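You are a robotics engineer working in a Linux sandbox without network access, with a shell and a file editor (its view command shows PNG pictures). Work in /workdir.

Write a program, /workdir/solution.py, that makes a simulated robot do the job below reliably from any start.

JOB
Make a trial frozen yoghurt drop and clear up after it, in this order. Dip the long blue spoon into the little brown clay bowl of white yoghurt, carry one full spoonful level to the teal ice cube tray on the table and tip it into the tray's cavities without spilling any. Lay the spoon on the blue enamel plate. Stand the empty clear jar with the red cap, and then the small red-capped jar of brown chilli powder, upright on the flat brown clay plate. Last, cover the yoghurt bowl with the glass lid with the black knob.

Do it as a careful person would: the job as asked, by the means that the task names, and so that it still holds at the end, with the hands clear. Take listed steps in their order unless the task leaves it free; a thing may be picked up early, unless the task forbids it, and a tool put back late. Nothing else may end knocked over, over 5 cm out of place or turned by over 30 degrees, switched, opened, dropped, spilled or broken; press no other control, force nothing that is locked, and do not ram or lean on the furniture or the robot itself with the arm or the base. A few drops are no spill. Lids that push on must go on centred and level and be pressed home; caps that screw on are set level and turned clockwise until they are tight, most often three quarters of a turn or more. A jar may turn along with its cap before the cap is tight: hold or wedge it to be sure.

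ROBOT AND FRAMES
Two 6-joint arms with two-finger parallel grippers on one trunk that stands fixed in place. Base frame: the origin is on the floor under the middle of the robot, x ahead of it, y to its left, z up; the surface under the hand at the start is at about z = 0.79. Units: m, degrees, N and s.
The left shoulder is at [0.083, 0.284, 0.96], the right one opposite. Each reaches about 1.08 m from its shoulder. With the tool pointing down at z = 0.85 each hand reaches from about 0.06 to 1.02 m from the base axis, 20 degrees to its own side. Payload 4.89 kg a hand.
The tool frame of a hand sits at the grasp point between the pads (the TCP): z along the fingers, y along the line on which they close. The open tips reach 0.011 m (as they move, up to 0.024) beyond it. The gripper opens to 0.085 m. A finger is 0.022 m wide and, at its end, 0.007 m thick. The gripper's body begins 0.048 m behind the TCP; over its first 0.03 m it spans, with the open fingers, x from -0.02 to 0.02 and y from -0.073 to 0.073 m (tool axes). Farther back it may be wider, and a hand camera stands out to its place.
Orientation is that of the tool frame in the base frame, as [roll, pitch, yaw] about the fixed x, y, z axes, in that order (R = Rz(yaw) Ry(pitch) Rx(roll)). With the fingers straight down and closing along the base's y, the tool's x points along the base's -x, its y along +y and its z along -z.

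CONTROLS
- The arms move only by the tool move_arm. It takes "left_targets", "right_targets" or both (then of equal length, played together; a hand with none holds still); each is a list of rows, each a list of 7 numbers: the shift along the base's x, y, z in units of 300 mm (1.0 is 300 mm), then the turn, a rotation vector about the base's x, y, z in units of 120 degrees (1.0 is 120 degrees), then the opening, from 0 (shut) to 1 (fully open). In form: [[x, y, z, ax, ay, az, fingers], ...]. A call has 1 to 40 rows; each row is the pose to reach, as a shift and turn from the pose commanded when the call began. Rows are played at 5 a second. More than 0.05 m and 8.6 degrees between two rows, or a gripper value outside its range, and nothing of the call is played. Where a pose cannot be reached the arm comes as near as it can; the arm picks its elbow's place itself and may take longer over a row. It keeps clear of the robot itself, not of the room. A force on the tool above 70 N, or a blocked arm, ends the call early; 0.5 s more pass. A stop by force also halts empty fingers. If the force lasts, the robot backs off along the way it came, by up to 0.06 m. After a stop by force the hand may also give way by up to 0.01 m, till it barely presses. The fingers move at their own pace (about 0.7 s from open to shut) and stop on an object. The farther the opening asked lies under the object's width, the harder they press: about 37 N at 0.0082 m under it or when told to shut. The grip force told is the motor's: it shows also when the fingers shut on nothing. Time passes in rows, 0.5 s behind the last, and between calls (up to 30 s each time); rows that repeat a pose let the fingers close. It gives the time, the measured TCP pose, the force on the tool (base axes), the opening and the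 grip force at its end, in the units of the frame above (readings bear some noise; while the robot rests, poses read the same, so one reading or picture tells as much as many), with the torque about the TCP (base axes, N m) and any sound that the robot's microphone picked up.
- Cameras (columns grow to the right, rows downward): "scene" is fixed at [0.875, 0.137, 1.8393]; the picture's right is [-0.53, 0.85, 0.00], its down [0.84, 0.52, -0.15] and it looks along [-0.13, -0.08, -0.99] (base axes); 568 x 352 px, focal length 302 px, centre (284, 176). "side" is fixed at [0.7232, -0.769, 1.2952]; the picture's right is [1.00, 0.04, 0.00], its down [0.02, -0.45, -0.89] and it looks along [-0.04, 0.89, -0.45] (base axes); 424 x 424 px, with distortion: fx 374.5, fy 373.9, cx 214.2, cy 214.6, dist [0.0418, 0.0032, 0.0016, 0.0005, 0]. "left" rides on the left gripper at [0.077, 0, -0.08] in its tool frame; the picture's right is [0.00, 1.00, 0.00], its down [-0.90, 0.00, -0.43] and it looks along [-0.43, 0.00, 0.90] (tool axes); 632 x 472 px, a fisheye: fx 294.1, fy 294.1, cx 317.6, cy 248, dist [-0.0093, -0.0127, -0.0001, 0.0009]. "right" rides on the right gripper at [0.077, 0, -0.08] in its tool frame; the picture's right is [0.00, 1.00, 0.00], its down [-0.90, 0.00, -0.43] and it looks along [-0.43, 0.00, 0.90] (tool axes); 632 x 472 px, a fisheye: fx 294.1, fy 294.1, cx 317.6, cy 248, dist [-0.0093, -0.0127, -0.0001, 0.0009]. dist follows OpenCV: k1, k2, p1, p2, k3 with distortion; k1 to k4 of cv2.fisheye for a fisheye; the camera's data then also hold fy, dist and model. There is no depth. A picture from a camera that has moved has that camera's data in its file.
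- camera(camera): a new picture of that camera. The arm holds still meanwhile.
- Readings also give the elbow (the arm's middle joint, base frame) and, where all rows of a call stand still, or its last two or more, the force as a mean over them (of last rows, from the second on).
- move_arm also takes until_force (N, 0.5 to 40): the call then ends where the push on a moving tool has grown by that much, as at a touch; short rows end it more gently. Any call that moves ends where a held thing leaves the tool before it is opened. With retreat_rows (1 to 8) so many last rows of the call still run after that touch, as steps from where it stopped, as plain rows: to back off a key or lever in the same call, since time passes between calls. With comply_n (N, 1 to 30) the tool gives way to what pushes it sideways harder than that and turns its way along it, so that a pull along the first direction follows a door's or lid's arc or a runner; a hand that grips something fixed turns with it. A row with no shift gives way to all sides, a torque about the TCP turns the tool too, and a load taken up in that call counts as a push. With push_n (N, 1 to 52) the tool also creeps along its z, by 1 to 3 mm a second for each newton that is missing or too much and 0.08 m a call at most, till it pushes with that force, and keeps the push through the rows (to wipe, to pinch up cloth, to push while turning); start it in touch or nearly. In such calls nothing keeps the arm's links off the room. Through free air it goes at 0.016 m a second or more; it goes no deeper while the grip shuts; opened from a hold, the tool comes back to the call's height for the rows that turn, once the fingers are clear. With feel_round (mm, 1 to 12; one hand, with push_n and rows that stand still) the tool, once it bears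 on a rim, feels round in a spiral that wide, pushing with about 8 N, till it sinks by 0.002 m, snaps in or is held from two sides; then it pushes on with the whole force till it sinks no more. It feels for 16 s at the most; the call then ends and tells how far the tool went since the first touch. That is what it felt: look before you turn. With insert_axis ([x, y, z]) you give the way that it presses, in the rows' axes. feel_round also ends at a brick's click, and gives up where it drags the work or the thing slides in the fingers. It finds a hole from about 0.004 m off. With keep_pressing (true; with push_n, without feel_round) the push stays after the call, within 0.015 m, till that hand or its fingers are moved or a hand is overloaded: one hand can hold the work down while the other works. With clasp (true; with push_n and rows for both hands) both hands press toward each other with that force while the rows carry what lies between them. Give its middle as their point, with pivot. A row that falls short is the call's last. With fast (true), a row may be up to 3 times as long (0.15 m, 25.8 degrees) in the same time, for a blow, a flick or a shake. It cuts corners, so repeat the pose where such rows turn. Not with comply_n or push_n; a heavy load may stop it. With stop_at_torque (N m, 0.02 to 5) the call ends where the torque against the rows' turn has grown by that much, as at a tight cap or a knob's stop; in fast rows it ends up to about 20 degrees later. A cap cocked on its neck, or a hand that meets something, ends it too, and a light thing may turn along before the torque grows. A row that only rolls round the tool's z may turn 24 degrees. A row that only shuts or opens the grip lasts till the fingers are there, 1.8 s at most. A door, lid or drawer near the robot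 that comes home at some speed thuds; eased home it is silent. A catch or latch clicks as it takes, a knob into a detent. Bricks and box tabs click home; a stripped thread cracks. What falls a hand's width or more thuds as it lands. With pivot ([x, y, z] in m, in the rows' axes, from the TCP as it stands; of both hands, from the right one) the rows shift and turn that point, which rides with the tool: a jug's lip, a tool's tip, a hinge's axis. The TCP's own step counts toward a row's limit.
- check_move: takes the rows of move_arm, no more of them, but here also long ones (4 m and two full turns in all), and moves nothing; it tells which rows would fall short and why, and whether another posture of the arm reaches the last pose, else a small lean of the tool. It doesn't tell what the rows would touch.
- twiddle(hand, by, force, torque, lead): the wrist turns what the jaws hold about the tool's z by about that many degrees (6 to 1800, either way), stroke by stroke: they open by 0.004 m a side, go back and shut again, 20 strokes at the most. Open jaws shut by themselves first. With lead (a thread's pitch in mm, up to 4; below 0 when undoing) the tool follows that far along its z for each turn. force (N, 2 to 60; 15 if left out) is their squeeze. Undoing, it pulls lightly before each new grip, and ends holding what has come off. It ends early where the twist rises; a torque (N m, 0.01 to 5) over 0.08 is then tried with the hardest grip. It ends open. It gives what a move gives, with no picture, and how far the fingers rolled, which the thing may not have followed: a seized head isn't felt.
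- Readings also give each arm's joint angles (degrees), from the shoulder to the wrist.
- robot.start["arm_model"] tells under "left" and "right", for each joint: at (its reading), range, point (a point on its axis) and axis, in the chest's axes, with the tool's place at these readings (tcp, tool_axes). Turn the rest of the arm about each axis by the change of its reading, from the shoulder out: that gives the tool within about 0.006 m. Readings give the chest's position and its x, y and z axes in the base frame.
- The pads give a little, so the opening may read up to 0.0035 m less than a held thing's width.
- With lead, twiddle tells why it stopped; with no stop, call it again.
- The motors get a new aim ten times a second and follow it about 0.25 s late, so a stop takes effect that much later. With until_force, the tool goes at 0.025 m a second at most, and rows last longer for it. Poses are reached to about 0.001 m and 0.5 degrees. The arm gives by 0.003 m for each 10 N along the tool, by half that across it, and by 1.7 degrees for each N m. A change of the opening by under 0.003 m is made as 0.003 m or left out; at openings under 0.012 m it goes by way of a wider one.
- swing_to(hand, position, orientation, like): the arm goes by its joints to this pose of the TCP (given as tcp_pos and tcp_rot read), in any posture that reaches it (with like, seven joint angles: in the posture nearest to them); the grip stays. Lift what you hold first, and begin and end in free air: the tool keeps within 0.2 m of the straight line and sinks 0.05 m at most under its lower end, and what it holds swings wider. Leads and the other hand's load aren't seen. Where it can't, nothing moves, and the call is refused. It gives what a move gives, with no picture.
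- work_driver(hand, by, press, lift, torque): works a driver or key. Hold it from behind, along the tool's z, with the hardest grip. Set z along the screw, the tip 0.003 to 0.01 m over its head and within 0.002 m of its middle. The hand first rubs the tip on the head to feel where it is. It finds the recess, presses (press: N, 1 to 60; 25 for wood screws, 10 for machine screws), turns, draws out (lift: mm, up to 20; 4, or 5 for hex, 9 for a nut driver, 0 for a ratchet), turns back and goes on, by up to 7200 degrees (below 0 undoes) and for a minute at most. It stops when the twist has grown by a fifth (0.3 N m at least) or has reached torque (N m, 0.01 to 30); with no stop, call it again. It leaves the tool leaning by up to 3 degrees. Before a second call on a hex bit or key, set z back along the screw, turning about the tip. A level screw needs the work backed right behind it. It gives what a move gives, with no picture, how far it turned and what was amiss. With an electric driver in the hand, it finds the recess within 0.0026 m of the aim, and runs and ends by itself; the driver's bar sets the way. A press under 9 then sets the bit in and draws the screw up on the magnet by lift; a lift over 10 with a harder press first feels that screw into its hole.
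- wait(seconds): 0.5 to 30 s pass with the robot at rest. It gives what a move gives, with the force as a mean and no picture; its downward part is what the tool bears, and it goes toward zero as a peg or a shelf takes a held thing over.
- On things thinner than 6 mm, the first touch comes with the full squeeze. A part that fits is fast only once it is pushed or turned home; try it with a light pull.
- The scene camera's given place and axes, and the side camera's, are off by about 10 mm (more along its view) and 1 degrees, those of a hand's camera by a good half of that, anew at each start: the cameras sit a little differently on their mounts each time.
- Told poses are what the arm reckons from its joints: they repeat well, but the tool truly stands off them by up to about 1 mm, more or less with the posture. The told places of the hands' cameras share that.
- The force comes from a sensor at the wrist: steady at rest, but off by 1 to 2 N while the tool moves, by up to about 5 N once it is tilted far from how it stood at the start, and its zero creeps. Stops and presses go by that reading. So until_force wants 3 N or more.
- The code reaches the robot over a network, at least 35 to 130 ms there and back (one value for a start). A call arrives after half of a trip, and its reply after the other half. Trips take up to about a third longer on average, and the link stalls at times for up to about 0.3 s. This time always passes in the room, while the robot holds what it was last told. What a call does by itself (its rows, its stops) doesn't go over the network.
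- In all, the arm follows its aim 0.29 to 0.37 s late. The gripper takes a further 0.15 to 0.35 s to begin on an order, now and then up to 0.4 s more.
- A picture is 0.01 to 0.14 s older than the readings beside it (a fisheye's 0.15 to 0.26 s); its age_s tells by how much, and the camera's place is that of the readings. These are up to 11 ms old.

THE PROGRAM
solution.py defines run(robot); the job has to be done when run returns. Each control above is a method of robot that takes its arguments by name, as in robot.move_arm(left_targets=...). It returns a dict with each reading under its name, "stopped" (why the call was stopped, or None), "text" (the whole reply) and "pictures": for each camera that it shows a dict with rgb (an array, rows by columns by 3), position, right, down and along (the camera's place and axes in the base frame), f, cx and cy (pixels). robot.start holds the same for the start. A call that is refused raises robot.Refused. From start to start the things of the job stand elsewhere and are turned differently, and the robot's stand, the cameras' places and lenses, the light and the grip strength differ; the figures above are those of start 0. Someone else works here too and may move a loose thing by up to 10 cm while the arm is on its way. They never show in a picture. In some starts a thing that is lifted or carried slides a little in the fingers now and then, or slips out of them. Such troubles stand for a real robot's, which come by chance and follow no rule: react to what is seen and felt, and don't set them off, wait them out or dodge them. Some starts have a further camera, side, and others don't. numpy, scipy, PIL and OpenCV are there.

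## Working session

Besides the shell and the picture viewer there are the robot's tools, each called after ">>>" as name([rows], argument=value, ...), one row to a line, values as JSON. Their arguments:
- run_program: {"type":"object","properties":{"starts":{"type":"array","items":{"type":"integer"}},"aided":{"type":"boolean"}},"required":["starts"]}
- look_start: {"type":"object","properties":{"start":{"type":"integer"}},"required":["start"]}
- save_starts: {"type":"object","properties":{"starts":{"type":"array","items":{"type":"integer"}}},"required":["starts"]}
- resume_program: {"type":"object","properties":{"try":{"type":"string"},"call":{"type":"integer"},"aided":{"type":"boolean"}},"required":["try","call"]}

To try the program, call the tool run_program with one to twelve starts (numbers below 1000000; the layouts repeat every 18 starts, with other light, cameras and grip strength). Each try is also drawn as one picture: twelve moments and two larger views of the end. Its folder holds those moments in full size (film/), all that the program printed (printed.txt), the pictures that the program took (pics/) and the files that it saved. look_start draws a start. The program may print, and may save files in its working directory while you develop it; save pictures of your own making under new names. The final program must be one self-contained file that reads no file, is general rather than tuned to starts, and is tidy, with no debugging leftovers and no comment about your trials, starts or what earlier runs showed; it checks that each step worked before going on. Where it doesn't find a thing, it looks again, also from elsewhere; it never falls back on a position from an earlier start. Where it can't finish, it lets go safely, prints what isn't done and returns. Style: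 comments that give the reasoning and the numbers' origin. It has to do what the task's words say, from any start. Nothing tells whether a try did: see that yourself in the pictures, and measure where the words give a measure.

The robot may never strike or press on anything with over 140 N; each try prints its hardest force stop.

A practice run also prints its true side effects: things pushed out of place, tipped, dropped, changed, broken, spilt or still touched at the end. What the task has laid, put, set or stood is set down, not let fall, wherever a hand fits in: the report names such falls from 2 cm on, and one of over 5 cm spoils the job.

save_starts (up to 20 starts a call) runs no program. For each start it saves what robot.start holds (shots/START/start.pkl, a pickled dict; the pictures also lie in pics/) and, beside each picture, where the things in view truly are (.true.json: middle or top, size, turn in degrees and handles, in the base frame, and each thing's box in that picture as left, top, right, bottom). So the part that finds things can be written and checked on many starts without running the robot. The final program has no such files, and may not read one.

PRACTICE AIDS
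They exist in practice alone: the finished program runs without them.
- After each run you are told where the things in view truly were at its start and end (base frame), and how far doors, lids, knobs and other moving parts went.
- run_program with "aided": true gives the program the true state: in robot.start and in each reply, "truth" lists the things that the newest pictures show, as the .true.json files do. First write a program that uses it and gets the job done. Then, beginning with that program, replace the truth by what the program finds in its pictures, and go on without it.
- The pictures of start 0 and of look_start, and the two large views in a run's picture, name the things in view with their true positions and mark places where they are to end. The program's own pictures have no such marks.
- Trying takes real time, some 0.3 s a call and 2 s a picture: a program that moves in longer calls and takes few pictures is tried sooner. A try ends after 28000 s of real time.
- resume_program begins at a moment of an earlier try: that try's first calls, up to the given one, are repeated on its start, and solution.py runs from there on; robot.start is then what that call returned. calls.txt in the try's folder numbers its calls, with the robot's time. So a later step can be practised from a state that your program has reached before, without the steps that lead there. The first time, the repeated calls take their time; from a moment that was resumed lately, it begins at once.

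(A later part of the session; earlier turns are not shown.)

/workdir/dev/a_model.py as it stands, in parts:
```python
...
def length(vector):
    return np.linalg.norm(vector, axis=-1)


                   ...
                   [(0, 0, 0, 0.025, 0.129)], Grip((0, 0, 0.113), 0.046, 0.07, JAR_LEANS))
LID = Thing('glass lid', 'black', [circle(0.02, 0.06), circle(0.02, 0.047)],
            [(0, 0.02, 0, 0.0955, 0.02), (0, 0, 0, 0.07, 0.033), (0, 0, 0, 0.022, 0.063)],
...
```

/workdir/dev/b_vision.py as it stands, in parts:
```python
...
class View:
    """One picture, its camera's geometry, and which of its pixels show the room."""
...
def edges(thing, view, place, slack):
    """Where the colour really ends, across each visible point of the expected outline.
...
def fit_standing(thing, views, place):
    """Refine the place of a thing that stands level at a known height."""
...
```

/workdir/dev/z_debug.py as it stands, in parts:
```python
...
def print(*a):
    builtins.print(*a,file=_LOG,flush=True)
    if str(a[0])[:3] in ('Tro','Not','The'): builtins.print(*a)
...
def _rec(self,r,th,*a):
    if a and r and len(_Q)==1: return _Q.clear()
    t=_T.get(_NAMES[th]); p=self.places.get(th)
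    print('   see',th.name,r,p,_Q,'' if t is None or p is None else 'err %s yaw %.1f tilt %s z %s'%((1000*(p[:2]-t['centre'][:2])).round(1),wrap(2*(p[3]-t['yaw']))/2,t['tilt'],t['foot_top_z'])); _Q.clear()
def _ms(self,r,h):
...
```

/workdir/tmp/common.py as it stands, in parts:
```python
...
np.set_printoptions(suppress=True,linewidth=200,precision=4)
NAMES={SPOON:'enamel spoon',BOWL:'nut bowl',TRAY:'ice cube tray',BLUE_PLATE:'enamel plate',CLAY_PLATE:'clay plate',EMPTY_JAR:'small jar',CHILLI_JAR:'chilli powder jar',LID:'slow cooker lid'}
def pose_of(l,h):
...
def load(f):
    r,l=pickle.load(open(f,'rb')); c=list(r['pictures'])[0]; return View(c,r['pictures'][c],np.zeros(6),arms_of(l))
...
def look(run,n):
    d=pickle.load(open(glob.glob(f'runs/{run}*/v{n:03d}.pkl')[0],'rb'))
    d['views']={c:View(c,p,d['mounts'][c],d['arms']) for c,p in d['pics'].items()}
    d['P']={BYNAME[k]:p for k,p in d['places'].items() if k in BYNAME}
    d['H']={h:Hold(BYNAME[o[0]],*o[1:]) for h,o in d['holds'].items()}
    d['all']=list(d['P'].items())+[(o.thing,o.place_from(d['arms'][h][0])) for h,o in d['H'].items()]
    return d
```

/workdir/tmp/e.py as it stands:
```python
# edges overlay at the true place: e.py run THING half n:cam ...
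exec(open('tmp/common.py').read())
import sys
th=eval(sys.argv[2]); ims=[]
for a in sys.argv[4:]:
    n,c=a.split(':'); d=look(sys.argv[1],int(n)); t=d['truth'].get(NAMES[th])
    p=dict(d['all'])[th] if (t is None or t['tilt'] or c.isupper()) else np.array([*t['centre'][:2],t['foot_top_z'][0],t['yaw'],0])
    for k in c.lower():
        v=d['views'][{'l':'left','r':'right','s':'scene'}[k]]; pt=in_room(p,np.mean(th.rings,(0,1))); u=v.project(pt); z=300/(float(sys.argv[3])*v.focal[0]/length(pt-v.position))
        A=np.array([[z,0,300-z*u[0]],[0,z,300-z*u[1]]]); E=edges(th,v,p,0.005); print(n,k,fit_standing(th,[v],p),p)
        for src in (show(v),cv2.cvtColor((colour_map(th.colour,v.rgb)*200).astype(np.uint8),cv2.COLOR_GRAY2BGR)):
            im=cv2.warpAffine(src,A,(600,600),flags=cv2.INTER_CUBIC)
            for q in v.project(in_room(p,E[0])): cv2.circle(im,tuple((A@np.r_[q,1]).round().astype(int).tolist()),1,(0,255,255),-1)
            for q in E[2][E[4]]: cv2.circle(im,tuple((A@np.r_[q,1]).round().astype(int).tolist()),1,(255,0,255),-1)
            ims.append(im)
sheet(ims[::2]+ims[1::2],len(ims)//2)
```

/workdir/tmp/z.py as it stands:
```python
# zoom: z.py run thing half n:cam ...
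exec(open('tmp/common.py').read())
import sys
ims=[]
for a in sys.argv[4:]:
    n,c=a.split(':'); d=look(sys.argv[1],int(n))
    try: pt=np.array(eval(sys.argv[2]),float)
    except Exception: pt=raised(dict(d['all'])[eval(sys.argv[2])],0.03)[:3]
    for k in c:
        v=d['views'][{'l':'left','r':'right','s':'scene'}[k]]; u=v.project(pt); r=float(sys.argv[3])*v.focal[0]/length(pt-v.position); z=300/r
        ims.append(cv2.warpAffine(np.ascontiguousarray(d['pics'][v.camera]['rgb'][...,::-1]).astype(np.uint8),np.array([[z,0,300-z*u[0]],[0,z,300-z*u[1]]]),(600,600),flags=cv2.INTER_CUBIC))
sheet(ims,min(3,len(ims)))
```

View /workdir/tmp/m.png

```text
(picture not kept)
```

```bash
cd /workdir; grep -h "held" runs/022*/log.txt runs/020*/printed.txt | sed 's/np.float64//; s/\[0\.[0-9]*, 0\.[0-9]*, 0\.[0-9]*, 0\.[0-9, .]*\]/[..]/' | cut -c1-200; python - <<'E'
exec(open('tmp/common.py').read())
for n,pts in ((28,dict(top=(317,370),side=(317,305),clay=(110,190),hole=(432,150))),(30,dict(top=(317,278),top2=(308,365),clay=(317,115),clay2=(380,230),hole=(432,285))),(29,dict(top=(317,360)))):
    v=look('022_start0',n)['views']['left']
    for name,(x,y) in pts.items(): print(n,name,v.rgb[y-1:y+2,x-1:x+2].reshape(-1,3).mean(0))
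E
python tmp/e.py 022_start0 CLAY_PLATE 0.14 6:s 30:l 11:r
```

```text
   held ((-0.09958507753943925), 0, 0.0238) -0.4790260663518557 [  0.6647   0.1707   0.9339 -70.3998   0.379 ] [0.98] ([0.665, 0.172, 0.936], -71.0, 0, [0.933, 0.94])
   held ((-0.09707030291732266), 0, 0.0238) -0.7778986960742841 [  0.6584   0.1965   0.9852 -70.0568 -30.7225] [0.88] ([0.659, 0.195, 0.986], -70.0, 32, [0.911, 1.062])
   held ((-0.09983336833304583), 0, 0.0238) -0.55720457305016 [  0.6696   0.1679   0.9324 -69.8     -0.2428] [0.97] ([0.669, 0.169, 0.935], -70.0, 1, [0.929, 0.94])
   held ((-0.09967805952567724), 0, 0.0238) -0.5934791879897925 [  0.553    0.4323   0.8537 -55.0974   0.0935] [..] ([0.553, 0.434, 0.856], -55.0, 1, [0.851, 0.861])
   held ((-0.10022440857523404), 0, 0.0238) -0.5215329325012708 [  0.5568   0.4326   0.854  -55.099   -0.0785] [..] ([0.557, 0.434, 0.856], -55.0, 1, [0.851, 0.861])
   held ((-0.10091472839203615), 0, 0.0238) 2.799322460215196 [  0.663    0.1371   0.9282 -70.1     -2.7993] [0.97] ([0.663, 0.136, 0.931], -70.0, 3, [0.921, 0.941])
   held ((-0.09994899111230272), 0, 0.0238) 2.4065297936222136 [  0.6553   0.1599   0.9845 -69.9948 -30.7067] [0.97] ([0.656, 0.157, 0.986], -70.0, 31, [0.912, 1.06])
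   held ((-0.10080128670471078), 0, 0.0238) 2.5888661240167323 [  0.663    0.134    0.9326 -69.9956  -0.0889] [1.0] ([0.663, 0.133, 0.935], -70.0, 0, [0.931, 0.939])
   held ((-0.10168615315218749), 0, 0.0238) 4.952721165432019 [  0.5015   0.3343   0.8496 -55.1044  -2.4527] [0.95] ([0.502, 0.334, 0.852], -55.0, 3, [0.842, 0.862])
   held ((-0.1016894192081223), 0, 0.0238) 4.778051007451817 [  0.5036   0.3343   0.8538 -55.1826   0.222 ] [0.9] ([0.504, 0.334, 0.856], -55.0, 0, [0.852, 0.86])
   held ((-0.09913402821856779), 0, 0.0238) -0.7835740751578442 [  0.6649   0.1715   0.8591 -70.2002   0.6836] [0.95] ([0.665, 0.173, 0.861], -70.0, 0, [0.858, 0.865])
   held ((-0.09608964262686946), 0, 0.0238) -0.8287010332870877 [  0.6585   0.1964   0.9114 -70.0045 -30.6715] [0.86] ([0.66, 0.195, 0.912], -70.0, 31, [0.836, 0.987])
   held ((-0.09918059440902562), 0, 0.0238) -1.2006969941669785 [  0.6695   0.1679   0.8578 -70.0017   0.2007] [..] ([0.669, 0.169, 0.86], -70.0, 1, [0.855, 0.865])
   held ((-0.0995709330179759), 0, 0.0238) -1.1192670361348485 [  0.555    0.4315   0.8537 -54.9962   0.0193] [..] ([0.554, 0.433, 0.856], -55.0, 1, [0.85, 0.861])
   held ((-0.09933343277691173), 0, 0.0238) -0.8877819126817801 [  0.5572   0.4332   0.8538 -54.7958  -0.3122] [..] ([0.557, 0.435, 0.856], -55.0, 1, [0.85, 0.862])
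28 top [0.6623 0.4339 0.3804]
28 side [0.6355 0.2169 0.2687]
28 clay [0.5605 0.2369 0.0999]
28 hole [0.7986 0.7831 0.7842]
30 top [0.954  0.6267 0.6208]
30 top2 [1.082  0.5755 0.5524]
30 clay [0.3357 0.1199 0.0308]
30 clay2 [0.4631 0.2097 0.1186]
30 hole [0.8749 0.8502 0.8355]
29 top [0.7731 0.6277 0.5763]
6 s (array([  0.9726,   0.1999,   0.79  , -90.    ,   0.    ]), np.float64(0.7777777777777778)) [  0.97   0.2    0.79 -90.     0.  ]
30 l (array([  0.9694,   0.1988,   0.79  , -90.    ,   0.    ]), np.float64(0.8194444444444444)) [  0.97   0.2    0.79 -90.     0.  ]
11 r (array([  0.9762,   0.1999,   0.79  , -90.    ,   0.    ]), np.float64(0.4444444444444444)) [  0.97   0.2    0.79 -90.     0.  ]
```

View /workdir/tmp/m.png

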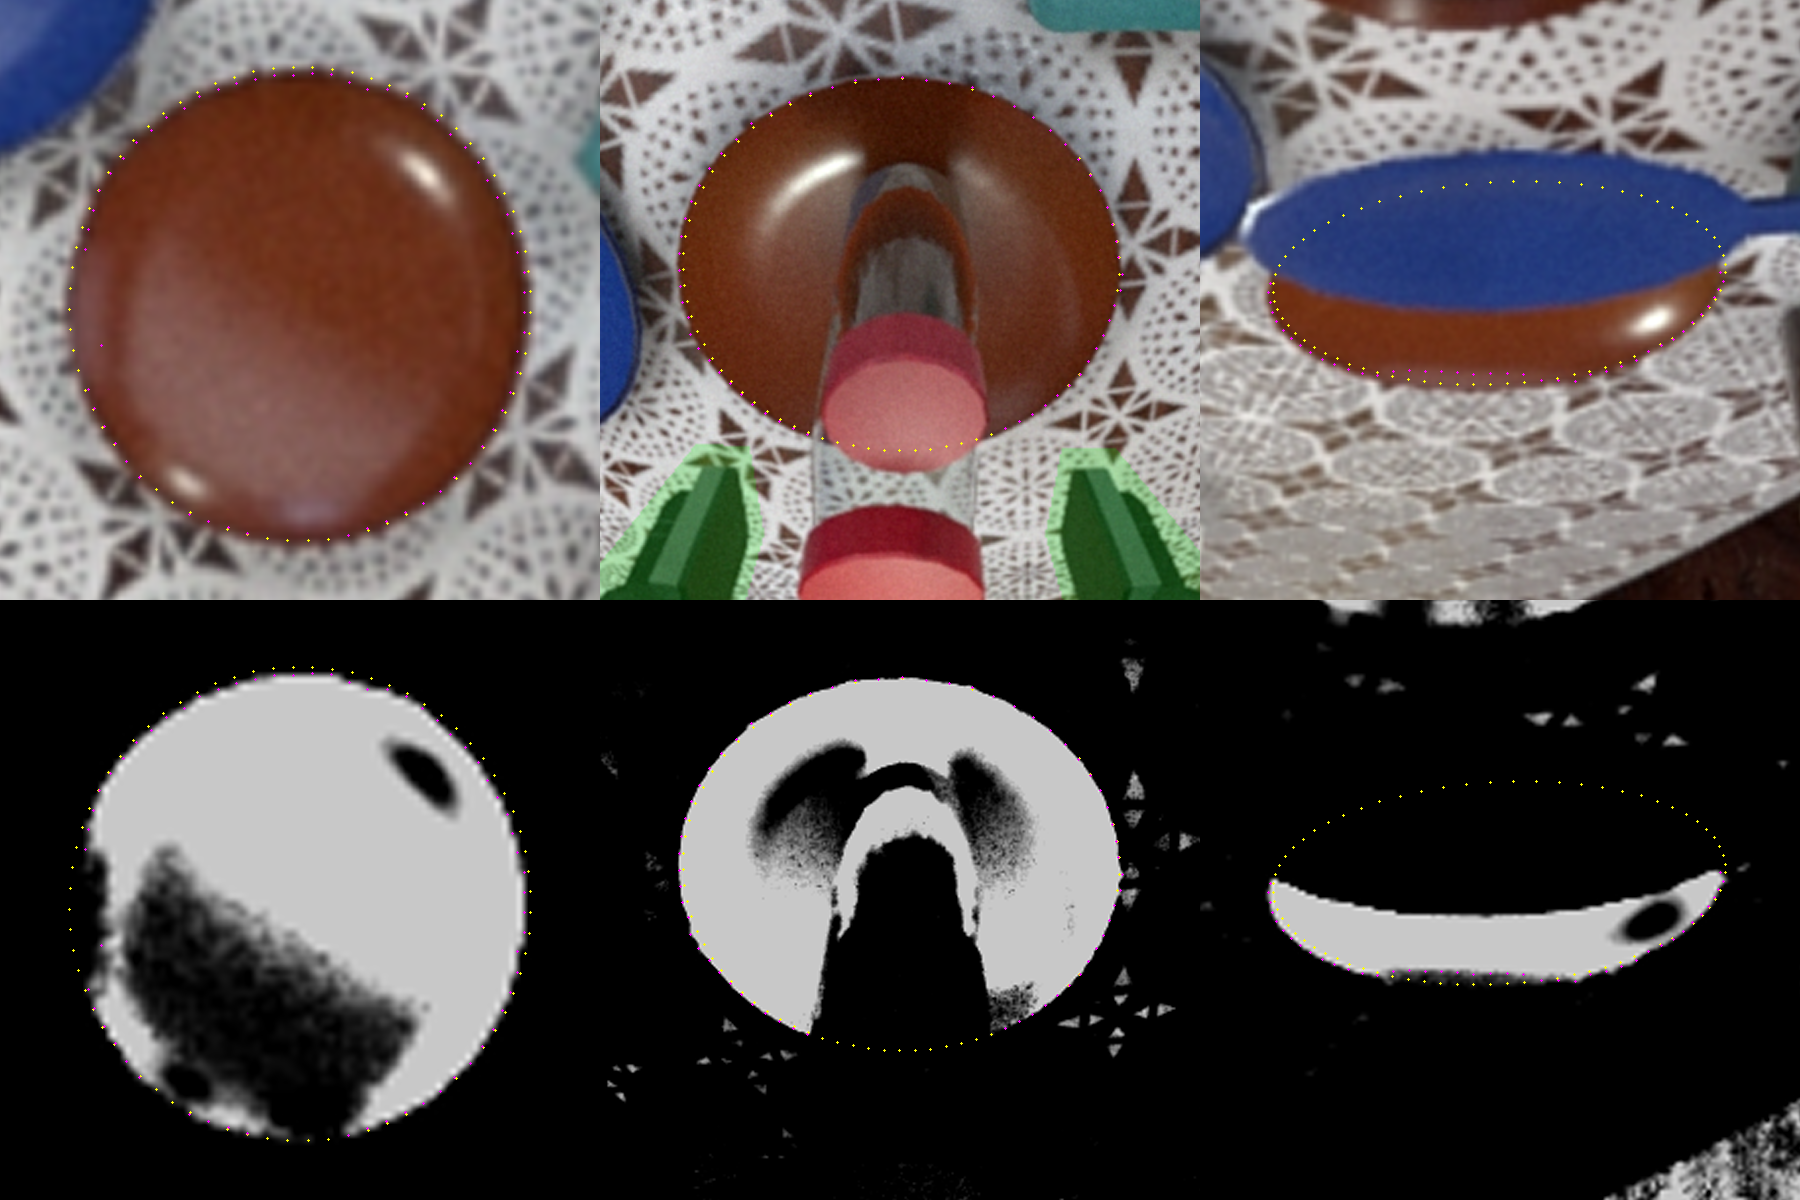

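```bash
cd /workdir; python tmp/z.py 022_start0 BOWL 0.1 11:r 14:r 9:l 34:r 33:r 2:r; cat > tmp/q.py <<'E'
# single-view and joint quality at the true place over all saved looks
exec(open('tmp/common.py').read())
import sys,collections
R=collections.defaultdict(list)
for run in sorted(sum([glob.glob(f'runs/{a}*') for a in sys.argv[1].split(',')],[])):
    run=run[5:]; fs=sorted(glob.glob(f'runs/{run}/v*.pkl')); M=look(run+'/.',7)['mounts'] if 0 else pickle.load(open(fs[6],'rb'))['mounts']; last={}
    for f in fs[:36]:
        d=pickle.load(open(f,'rb')); n=int(f[-7:-4])
        for c,pic in d['pics'].items():
            key=np.r_[d['arms']['left'][0],d['arms']['right'][0]] if c=='scene' else d['arms'][c][0]
            if c in last and abs(last[c]-key)[[0,1,2,-5,-4,-3]].max()<0.02: continue
            last[c]=key; v=View(c,pic,M[c],d['arms']); held=[o[0] for o in d['holds'].values()]
            if 'glass lid' in held: continue
            for th in eval(sys.argv[2]):
                t=d['truth'].get(NAMES.get(th,'nut bowl'))
                if not t or t['tilt'] or th.name in held: continue
                p=np.array([*t['centre'][:2],t['foot_top_z'][0],t['yaw'],0]); E=edges(th,v,p,0.012)
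                if len(E[0])<0.6*len(th.rings[0]): continue
                q,s=fit_standing(th,[v],p); R[th.name+th.colour].append((s,length(q[:2]-p[:2])*1000,f'{run}:{n}:{c[0]}'))
for k,r in R.items():
    r.sort(); s=np.array([x[:2] for x in r]); print(k,len(r),'q',np.percentile(s[:,0],[2,10,25,50]).round(2),'err',np.percentile(s[:,1],[50,90,98]).round(1),[(round(float(x[0]),2),x[2][2:]) for x in r[:5]])
E
python tmp/q.py 021_start2,021_start4,022 THINGS
```

```text
yoghurt bowlwhite 61 q [0.82 0.91 0.98 1.  ] err [1.8 2.9 3.7] [(0.82, '2_start0:11:s'), (0.82, '2_start1:11:s'), (0.83, '2_start0:12:s'), (0.83, '2_start1:13:s'), (0.84, '2_start1:6:l')]
enamel plateblue 67 q [0.78 0.92 0.97 0.97] err [2.9 3.6 5.5] [(0.74, '1_start4:2:r'), (0.74, '1_start4:1:r'), (0.88, '2_start1:30:l'), (0.9, '2_start0:29:l'), (0.91, '2_start1:22:r')]
glass lidblack 55 q [0.57 0.63 0.87 0.92] err [ 2.   5.1 16.7] [(0.53, '2_start1:12:l'), (0.57, '1_start4:1:l'), (0.58, '2_start0:2:r'), (0.58, '1_start2:1:r'), (0.58, '1_start2:2:r')]
spoonblue 34 q [0.88 0.98 0.99 1.  ] err [1.9 3.6 4. ] [(0.87, '2_start0:2:l'), (0.88, '2_start0:3:l'), (0.98, '1_start4:3:l'), (0.98, '1_start4:2:l'), (0.98, '2_start0:6:r')]
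clay plateclay 73 q [0.59 0.74 0.79 0.83] err [2.  6.4 8.7] [(0.44, '2_start0:11:r'), (0.58, '2_start1:11:r'), (0.6, '2_start1:23:r'), (0.69, '2_start0:24:l'), (0.69, '2_start1:27:l')]
ice cube trayteal 63 q [0.69 0.85 0.96 1.  ] err [1.3 5.1 7.8] [(0.66, '2_start1:11:r'), (0.68, '2_start0:11:r'), (0.7, '1_start4:4:l'), (0.77, '1_start4:1:r'), (0.77, '2_start1:12:l')]
chilli jarred 48 q [0.58 0.71 0.99 1.  ] err [2.  3.6 4.2] [(0.56, '2_start1:28:l'), (0.58, '2_start0:28:l'), (0.61, '2_start0:33:s'), (0.65, '2_start0:34:s'), (0.68, '2_start1:27:l')]
empty jarred 51 q [0.68 0.9  1.   1.  ] err [2.6 4.  5.5] [(0.42, '2_start1:22:r'), (0.68, '2_start0:24:l'), (0.75, '2_start1:21:r'), (0.78, '2_start0:30:l'), (0.87, '2_start0:29:s')]Traceback (most recent call last):
  File "/workdir/tmp/z.py", line 7, in <module>
    try: pt=np.array(eval(sys.argv[2]),float)
            ~~~~~~~~^^^^^^^^^^^^^^^^^^^^^^^^^
TypeError: float() argument must be a string or a real number, not 'Thing'

During handling of the above exception, another exception occurred:

Traceback (most recent call last):
  File "/workdir/tmp/z.py", line 8, in <module>
    except Exception: pt=raised(dict(d['all'])[eval(sys.argv[2])],0.03)[:3]
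                                ~~~~~~~~~~~~~~^^^^^^^^^^^^^^^^^^^
KeyError: Thing(name='yoghurt bowl', colour='white', rings=[array([[ 0.063 ,  0.    ,  0.0305],
       [ 0.0628,  0.0055,  0.0305],
       [ 0.062 ,  0.0109,  0.0305],
       [ 0.0609,  0.0163,  0.0305],
       [ 0.0592,  0.0215,  0.0305],
       [ 0.0571,  0.0266,  0.0305],
       [ 0.0546,  0.0315,  0.0305],
       [ 0.0516,  0.0361,  0.0305],
       [ 0.0483,  0.0405,  0.0305],
       [ 0.0445,  0.0445,  0.0305],
       [ 0.0405,  0.0483,  0.0305],
       [ 0.0361,  0.0516,  0.0305],
       [ 0.0315,  0.0546,  0.0305],
       [ 0.0266,  0.0571,  0.0305],
       [ 0.0215,  0.0592,  0.0305],
       [ 0.0163,  0.0609,  0.0305],
       [ 0.0109,  0.062 ,  0.0305],
       [ 0.0055,  0.0628,  0.0305],
       [ 0.    ,  0.063 ,  0.0305],
       [-0.0055,  0.0628,  0.0305],
       [-0.0109,  0.062 ,  0.0305],
       [-0.0163,  0.0609,  0.0305],
       [-0.0215,  0.0592,  0.0305],
       [-0.0266,  0.0571,  0.0305],
       [-0.0315,  0.0546,  0.0305],
       [-0.0361,  0.0516,  0.0305],
       [-0.0405,  0.0483,  0.0305],
       [-0.0445,  0.0445,  0.0305],
       [-0.0483,  0.0405,  0.0305],
       [-0.0516,  0.0361,  0.0305],
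       [-0.0546,  0.0315,  0.0305],
       [-0.0571,  0.0266,  0.0305],
       [-0.0592,  0.0215,  0.0305],
       [-0.0609,  0.0163,  0.0305],
       [-0.062 ,  0.0109,  0.0305],
       [-0.0628,  0.0055,  0.0305],
       [-0.063 ,  0.    ,  0.0305],
       [-0.0628, -0.0055,  0.0305],
       [-0.062 , -0.0109,  0.0305],
       [-0.0609, -0.0163,  0.0305],
       [-0.0592, -0.0215,  0.0305],
       [-0.0571, -0.0266,  0.0305],
       [-0.0546, -0.0315,  0.0305],
       [-0.0516, -0.0361,  0.0305],
       [-0.0483, -0.0405,  0.0305],
       [-0.0445, -0.0445,  0.0305],
       [-0.0405, -0.0483,  0.0305],
       [-0.0361, -0.0516,  0.0305],
       [-0.0315, -0.0546,  0.0305],
       [-0.0266, -0.0571,  0.0305],
       [-0.0215, -0.0592,  0.0305],
       [-0.0163, -0.0609,  0.0305],
       [-0.0109, -0.062 ,  0.0305],
       [-0.0055, -0.0628,  0.0305],
       [-0.    , -0.063 ,  0.0305],
       [ 0.0055, -0.0628,  0.0305],
       [ 0.0109, -0.062 ,  0.0305],
       [ 0.0163, -0.0609,  0.0305],
       [ 0.0215, -0.0592,  0.0305],
       [ 0.0266, -0.0571,  0.0305],
       [ 0.0315, -0.0546,  0.0305],
       [ 0.0361, -0.0516,  0.0305],
       [ 0.0405, -0.0483,  0.0305],
       [ 0.0445, -0.0445,  0.0305],
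       [ 0.0483, -0.0405,  0.0305],
       [ 0.0516, -0.0361,  0.0305],
       [ 0.0546, -0.0315,  0.0305],
       [ 0.0571, -0.0266,  0.0305],
       [ 0.0592, -0.0215,  0.0305],
       [ 0.0609, -0.0163,  0.0305],
       [ 0.062 , -0.0109,  0.0305],
       [ 0.0628, -0.0055,  0.0305]]), array([[ 0.0653,  0.    ,  0.0387],
       [ 0.0651,  0.0057,  0.0387],
       [ 0.0643,  0.0113,  0.0387],
       [ 0.0631,  0.0169,  0.0387],
       [ 0.0614,  0.0223,  0.0387],
       [ 0.0592,  0.0276,  0.0387],
       [ 0.0566,  0.0326,  0.0387],
       [ 0.0535,  0.0375,  0.0387],
       [ 0.05  ,  0.042 ,  0.0387],
       [ 0.0462,  0.0462,  0.0387],
       [ 0.042 ,  0.05  ,  0.0387],
       [ 0.0375,  0.0535,  0.0387],
       [ 0.0327,  0.0566,  0.0387],
       [ 0.0276,  0.0592,  0.0387],
       [ 0.0223,  0.0614,  0.0387],
       [ 0.0169,  0.0631,  0.0387],
       [ 0.0113,  0.0643,  0.0387],
       [ 0.0057,  0.0651,  0.0387],
       [ 0.    ,  0.0653,  0.0387],
       [-0.0057,  0.0651,  0.0387],
       [-0.0113,  0.0643,  0.0387],
       [-0.0169,  0.0631,  0.0387],
       [-0.0223,  0.0614,  0.0387],
       [-0.0276,  0.0592,  0.0387],
       [-0.0326,  0.0566,  0.0387],
       [-0.0375,  0.0535,  0.0387],
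       [-0.042 ,  0.05  ,  0.0387],
       [-0.0462,  0.0462,  0.0387],
       [-0.05  ,  0.042 ,  0.0387],
       [-0.0535,  0.0375,  0.0387],
       [-0.0566,  0.0326,  0.0387],
       [-0.0592,  0.0276,  0.0387],
       [-0.0614,  0.0223,  0.0387],
       [-0.0631,  0.0169,  0.0387],
       [-0.0643,  0.0113,  0.0387],
       [-0.0651,  0.0057,  0.0387],
       [-0.0653,  0.    ,  0.0387],
       [-0.0651, -0.0057,  0.0387],
       [-0.0643, -0.0113,  0.0387],
       [-0.0631, -0.0169,  0.0387],
       [-0.0614, -0.0223,  0.0387],
       [-0.0592, -0.0276,  0.0387],
       [-0.0566, -0.0327,  0.0387],
       [-0.0535, -0.0375,  0.0387],
       [-0.05  , -0.042 ,  0.0387],
       [-0.0462, -0.0462,  0.0387],
       [-0.042 , -0.05  ,  0.0387],
       [-0.0375, -0.0535,  0.0387],
       [-0.0327, -0.0566,  0.0387],
       [-0.0276, -0.0592,  0.0387],
       [-0.0223, -0.0614,  0.0387],
       [-0.0169, -0.0631,  0.0387],
       [-0.0113, -0.0643,  0.0387],
       [-0.0057, -0.0651,  0.0387],
       [-0.    , -0.0653,  0.0387],
       [ 0.0057, -0.0651,  0.0387],
       [ 0.0113, -0.0643,  0.0387],
       [ 0.0169, -0.0631,  0.0387],
       [ 0.0223, -0.0614,  0.0387],
       [ 0.0276, -0.0592,  0.0387],
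       [ 0.0327, -0.0566,  0.0387],
       [ 0.0375, -0.0535,  0.0387],
       [ 0.042 , -0.05  ,  0.0387],
       [ 0.0462, -0.0462,  0.0387],
       [ 0.05  , -0.042 ,  0.0387],
       [ 0.0535, -0.0375,  0.0387],
       [ 0.0566, -0.0327,  0.0387],
       [ 0.0592, -0.0276,  0.0387],
       [ 0.0614, -0.0223,  0.0387],
       [ 0.0631, -0.0169,  0.0387],
       [ 0.0643, -0.0113,  0.0387],
       [ 0.0651, -0.0057,  0.0387]])], solids=[(0, 0, 0, 0.069, 0.041)], grip=None, is_round=True, sunken=True)
```

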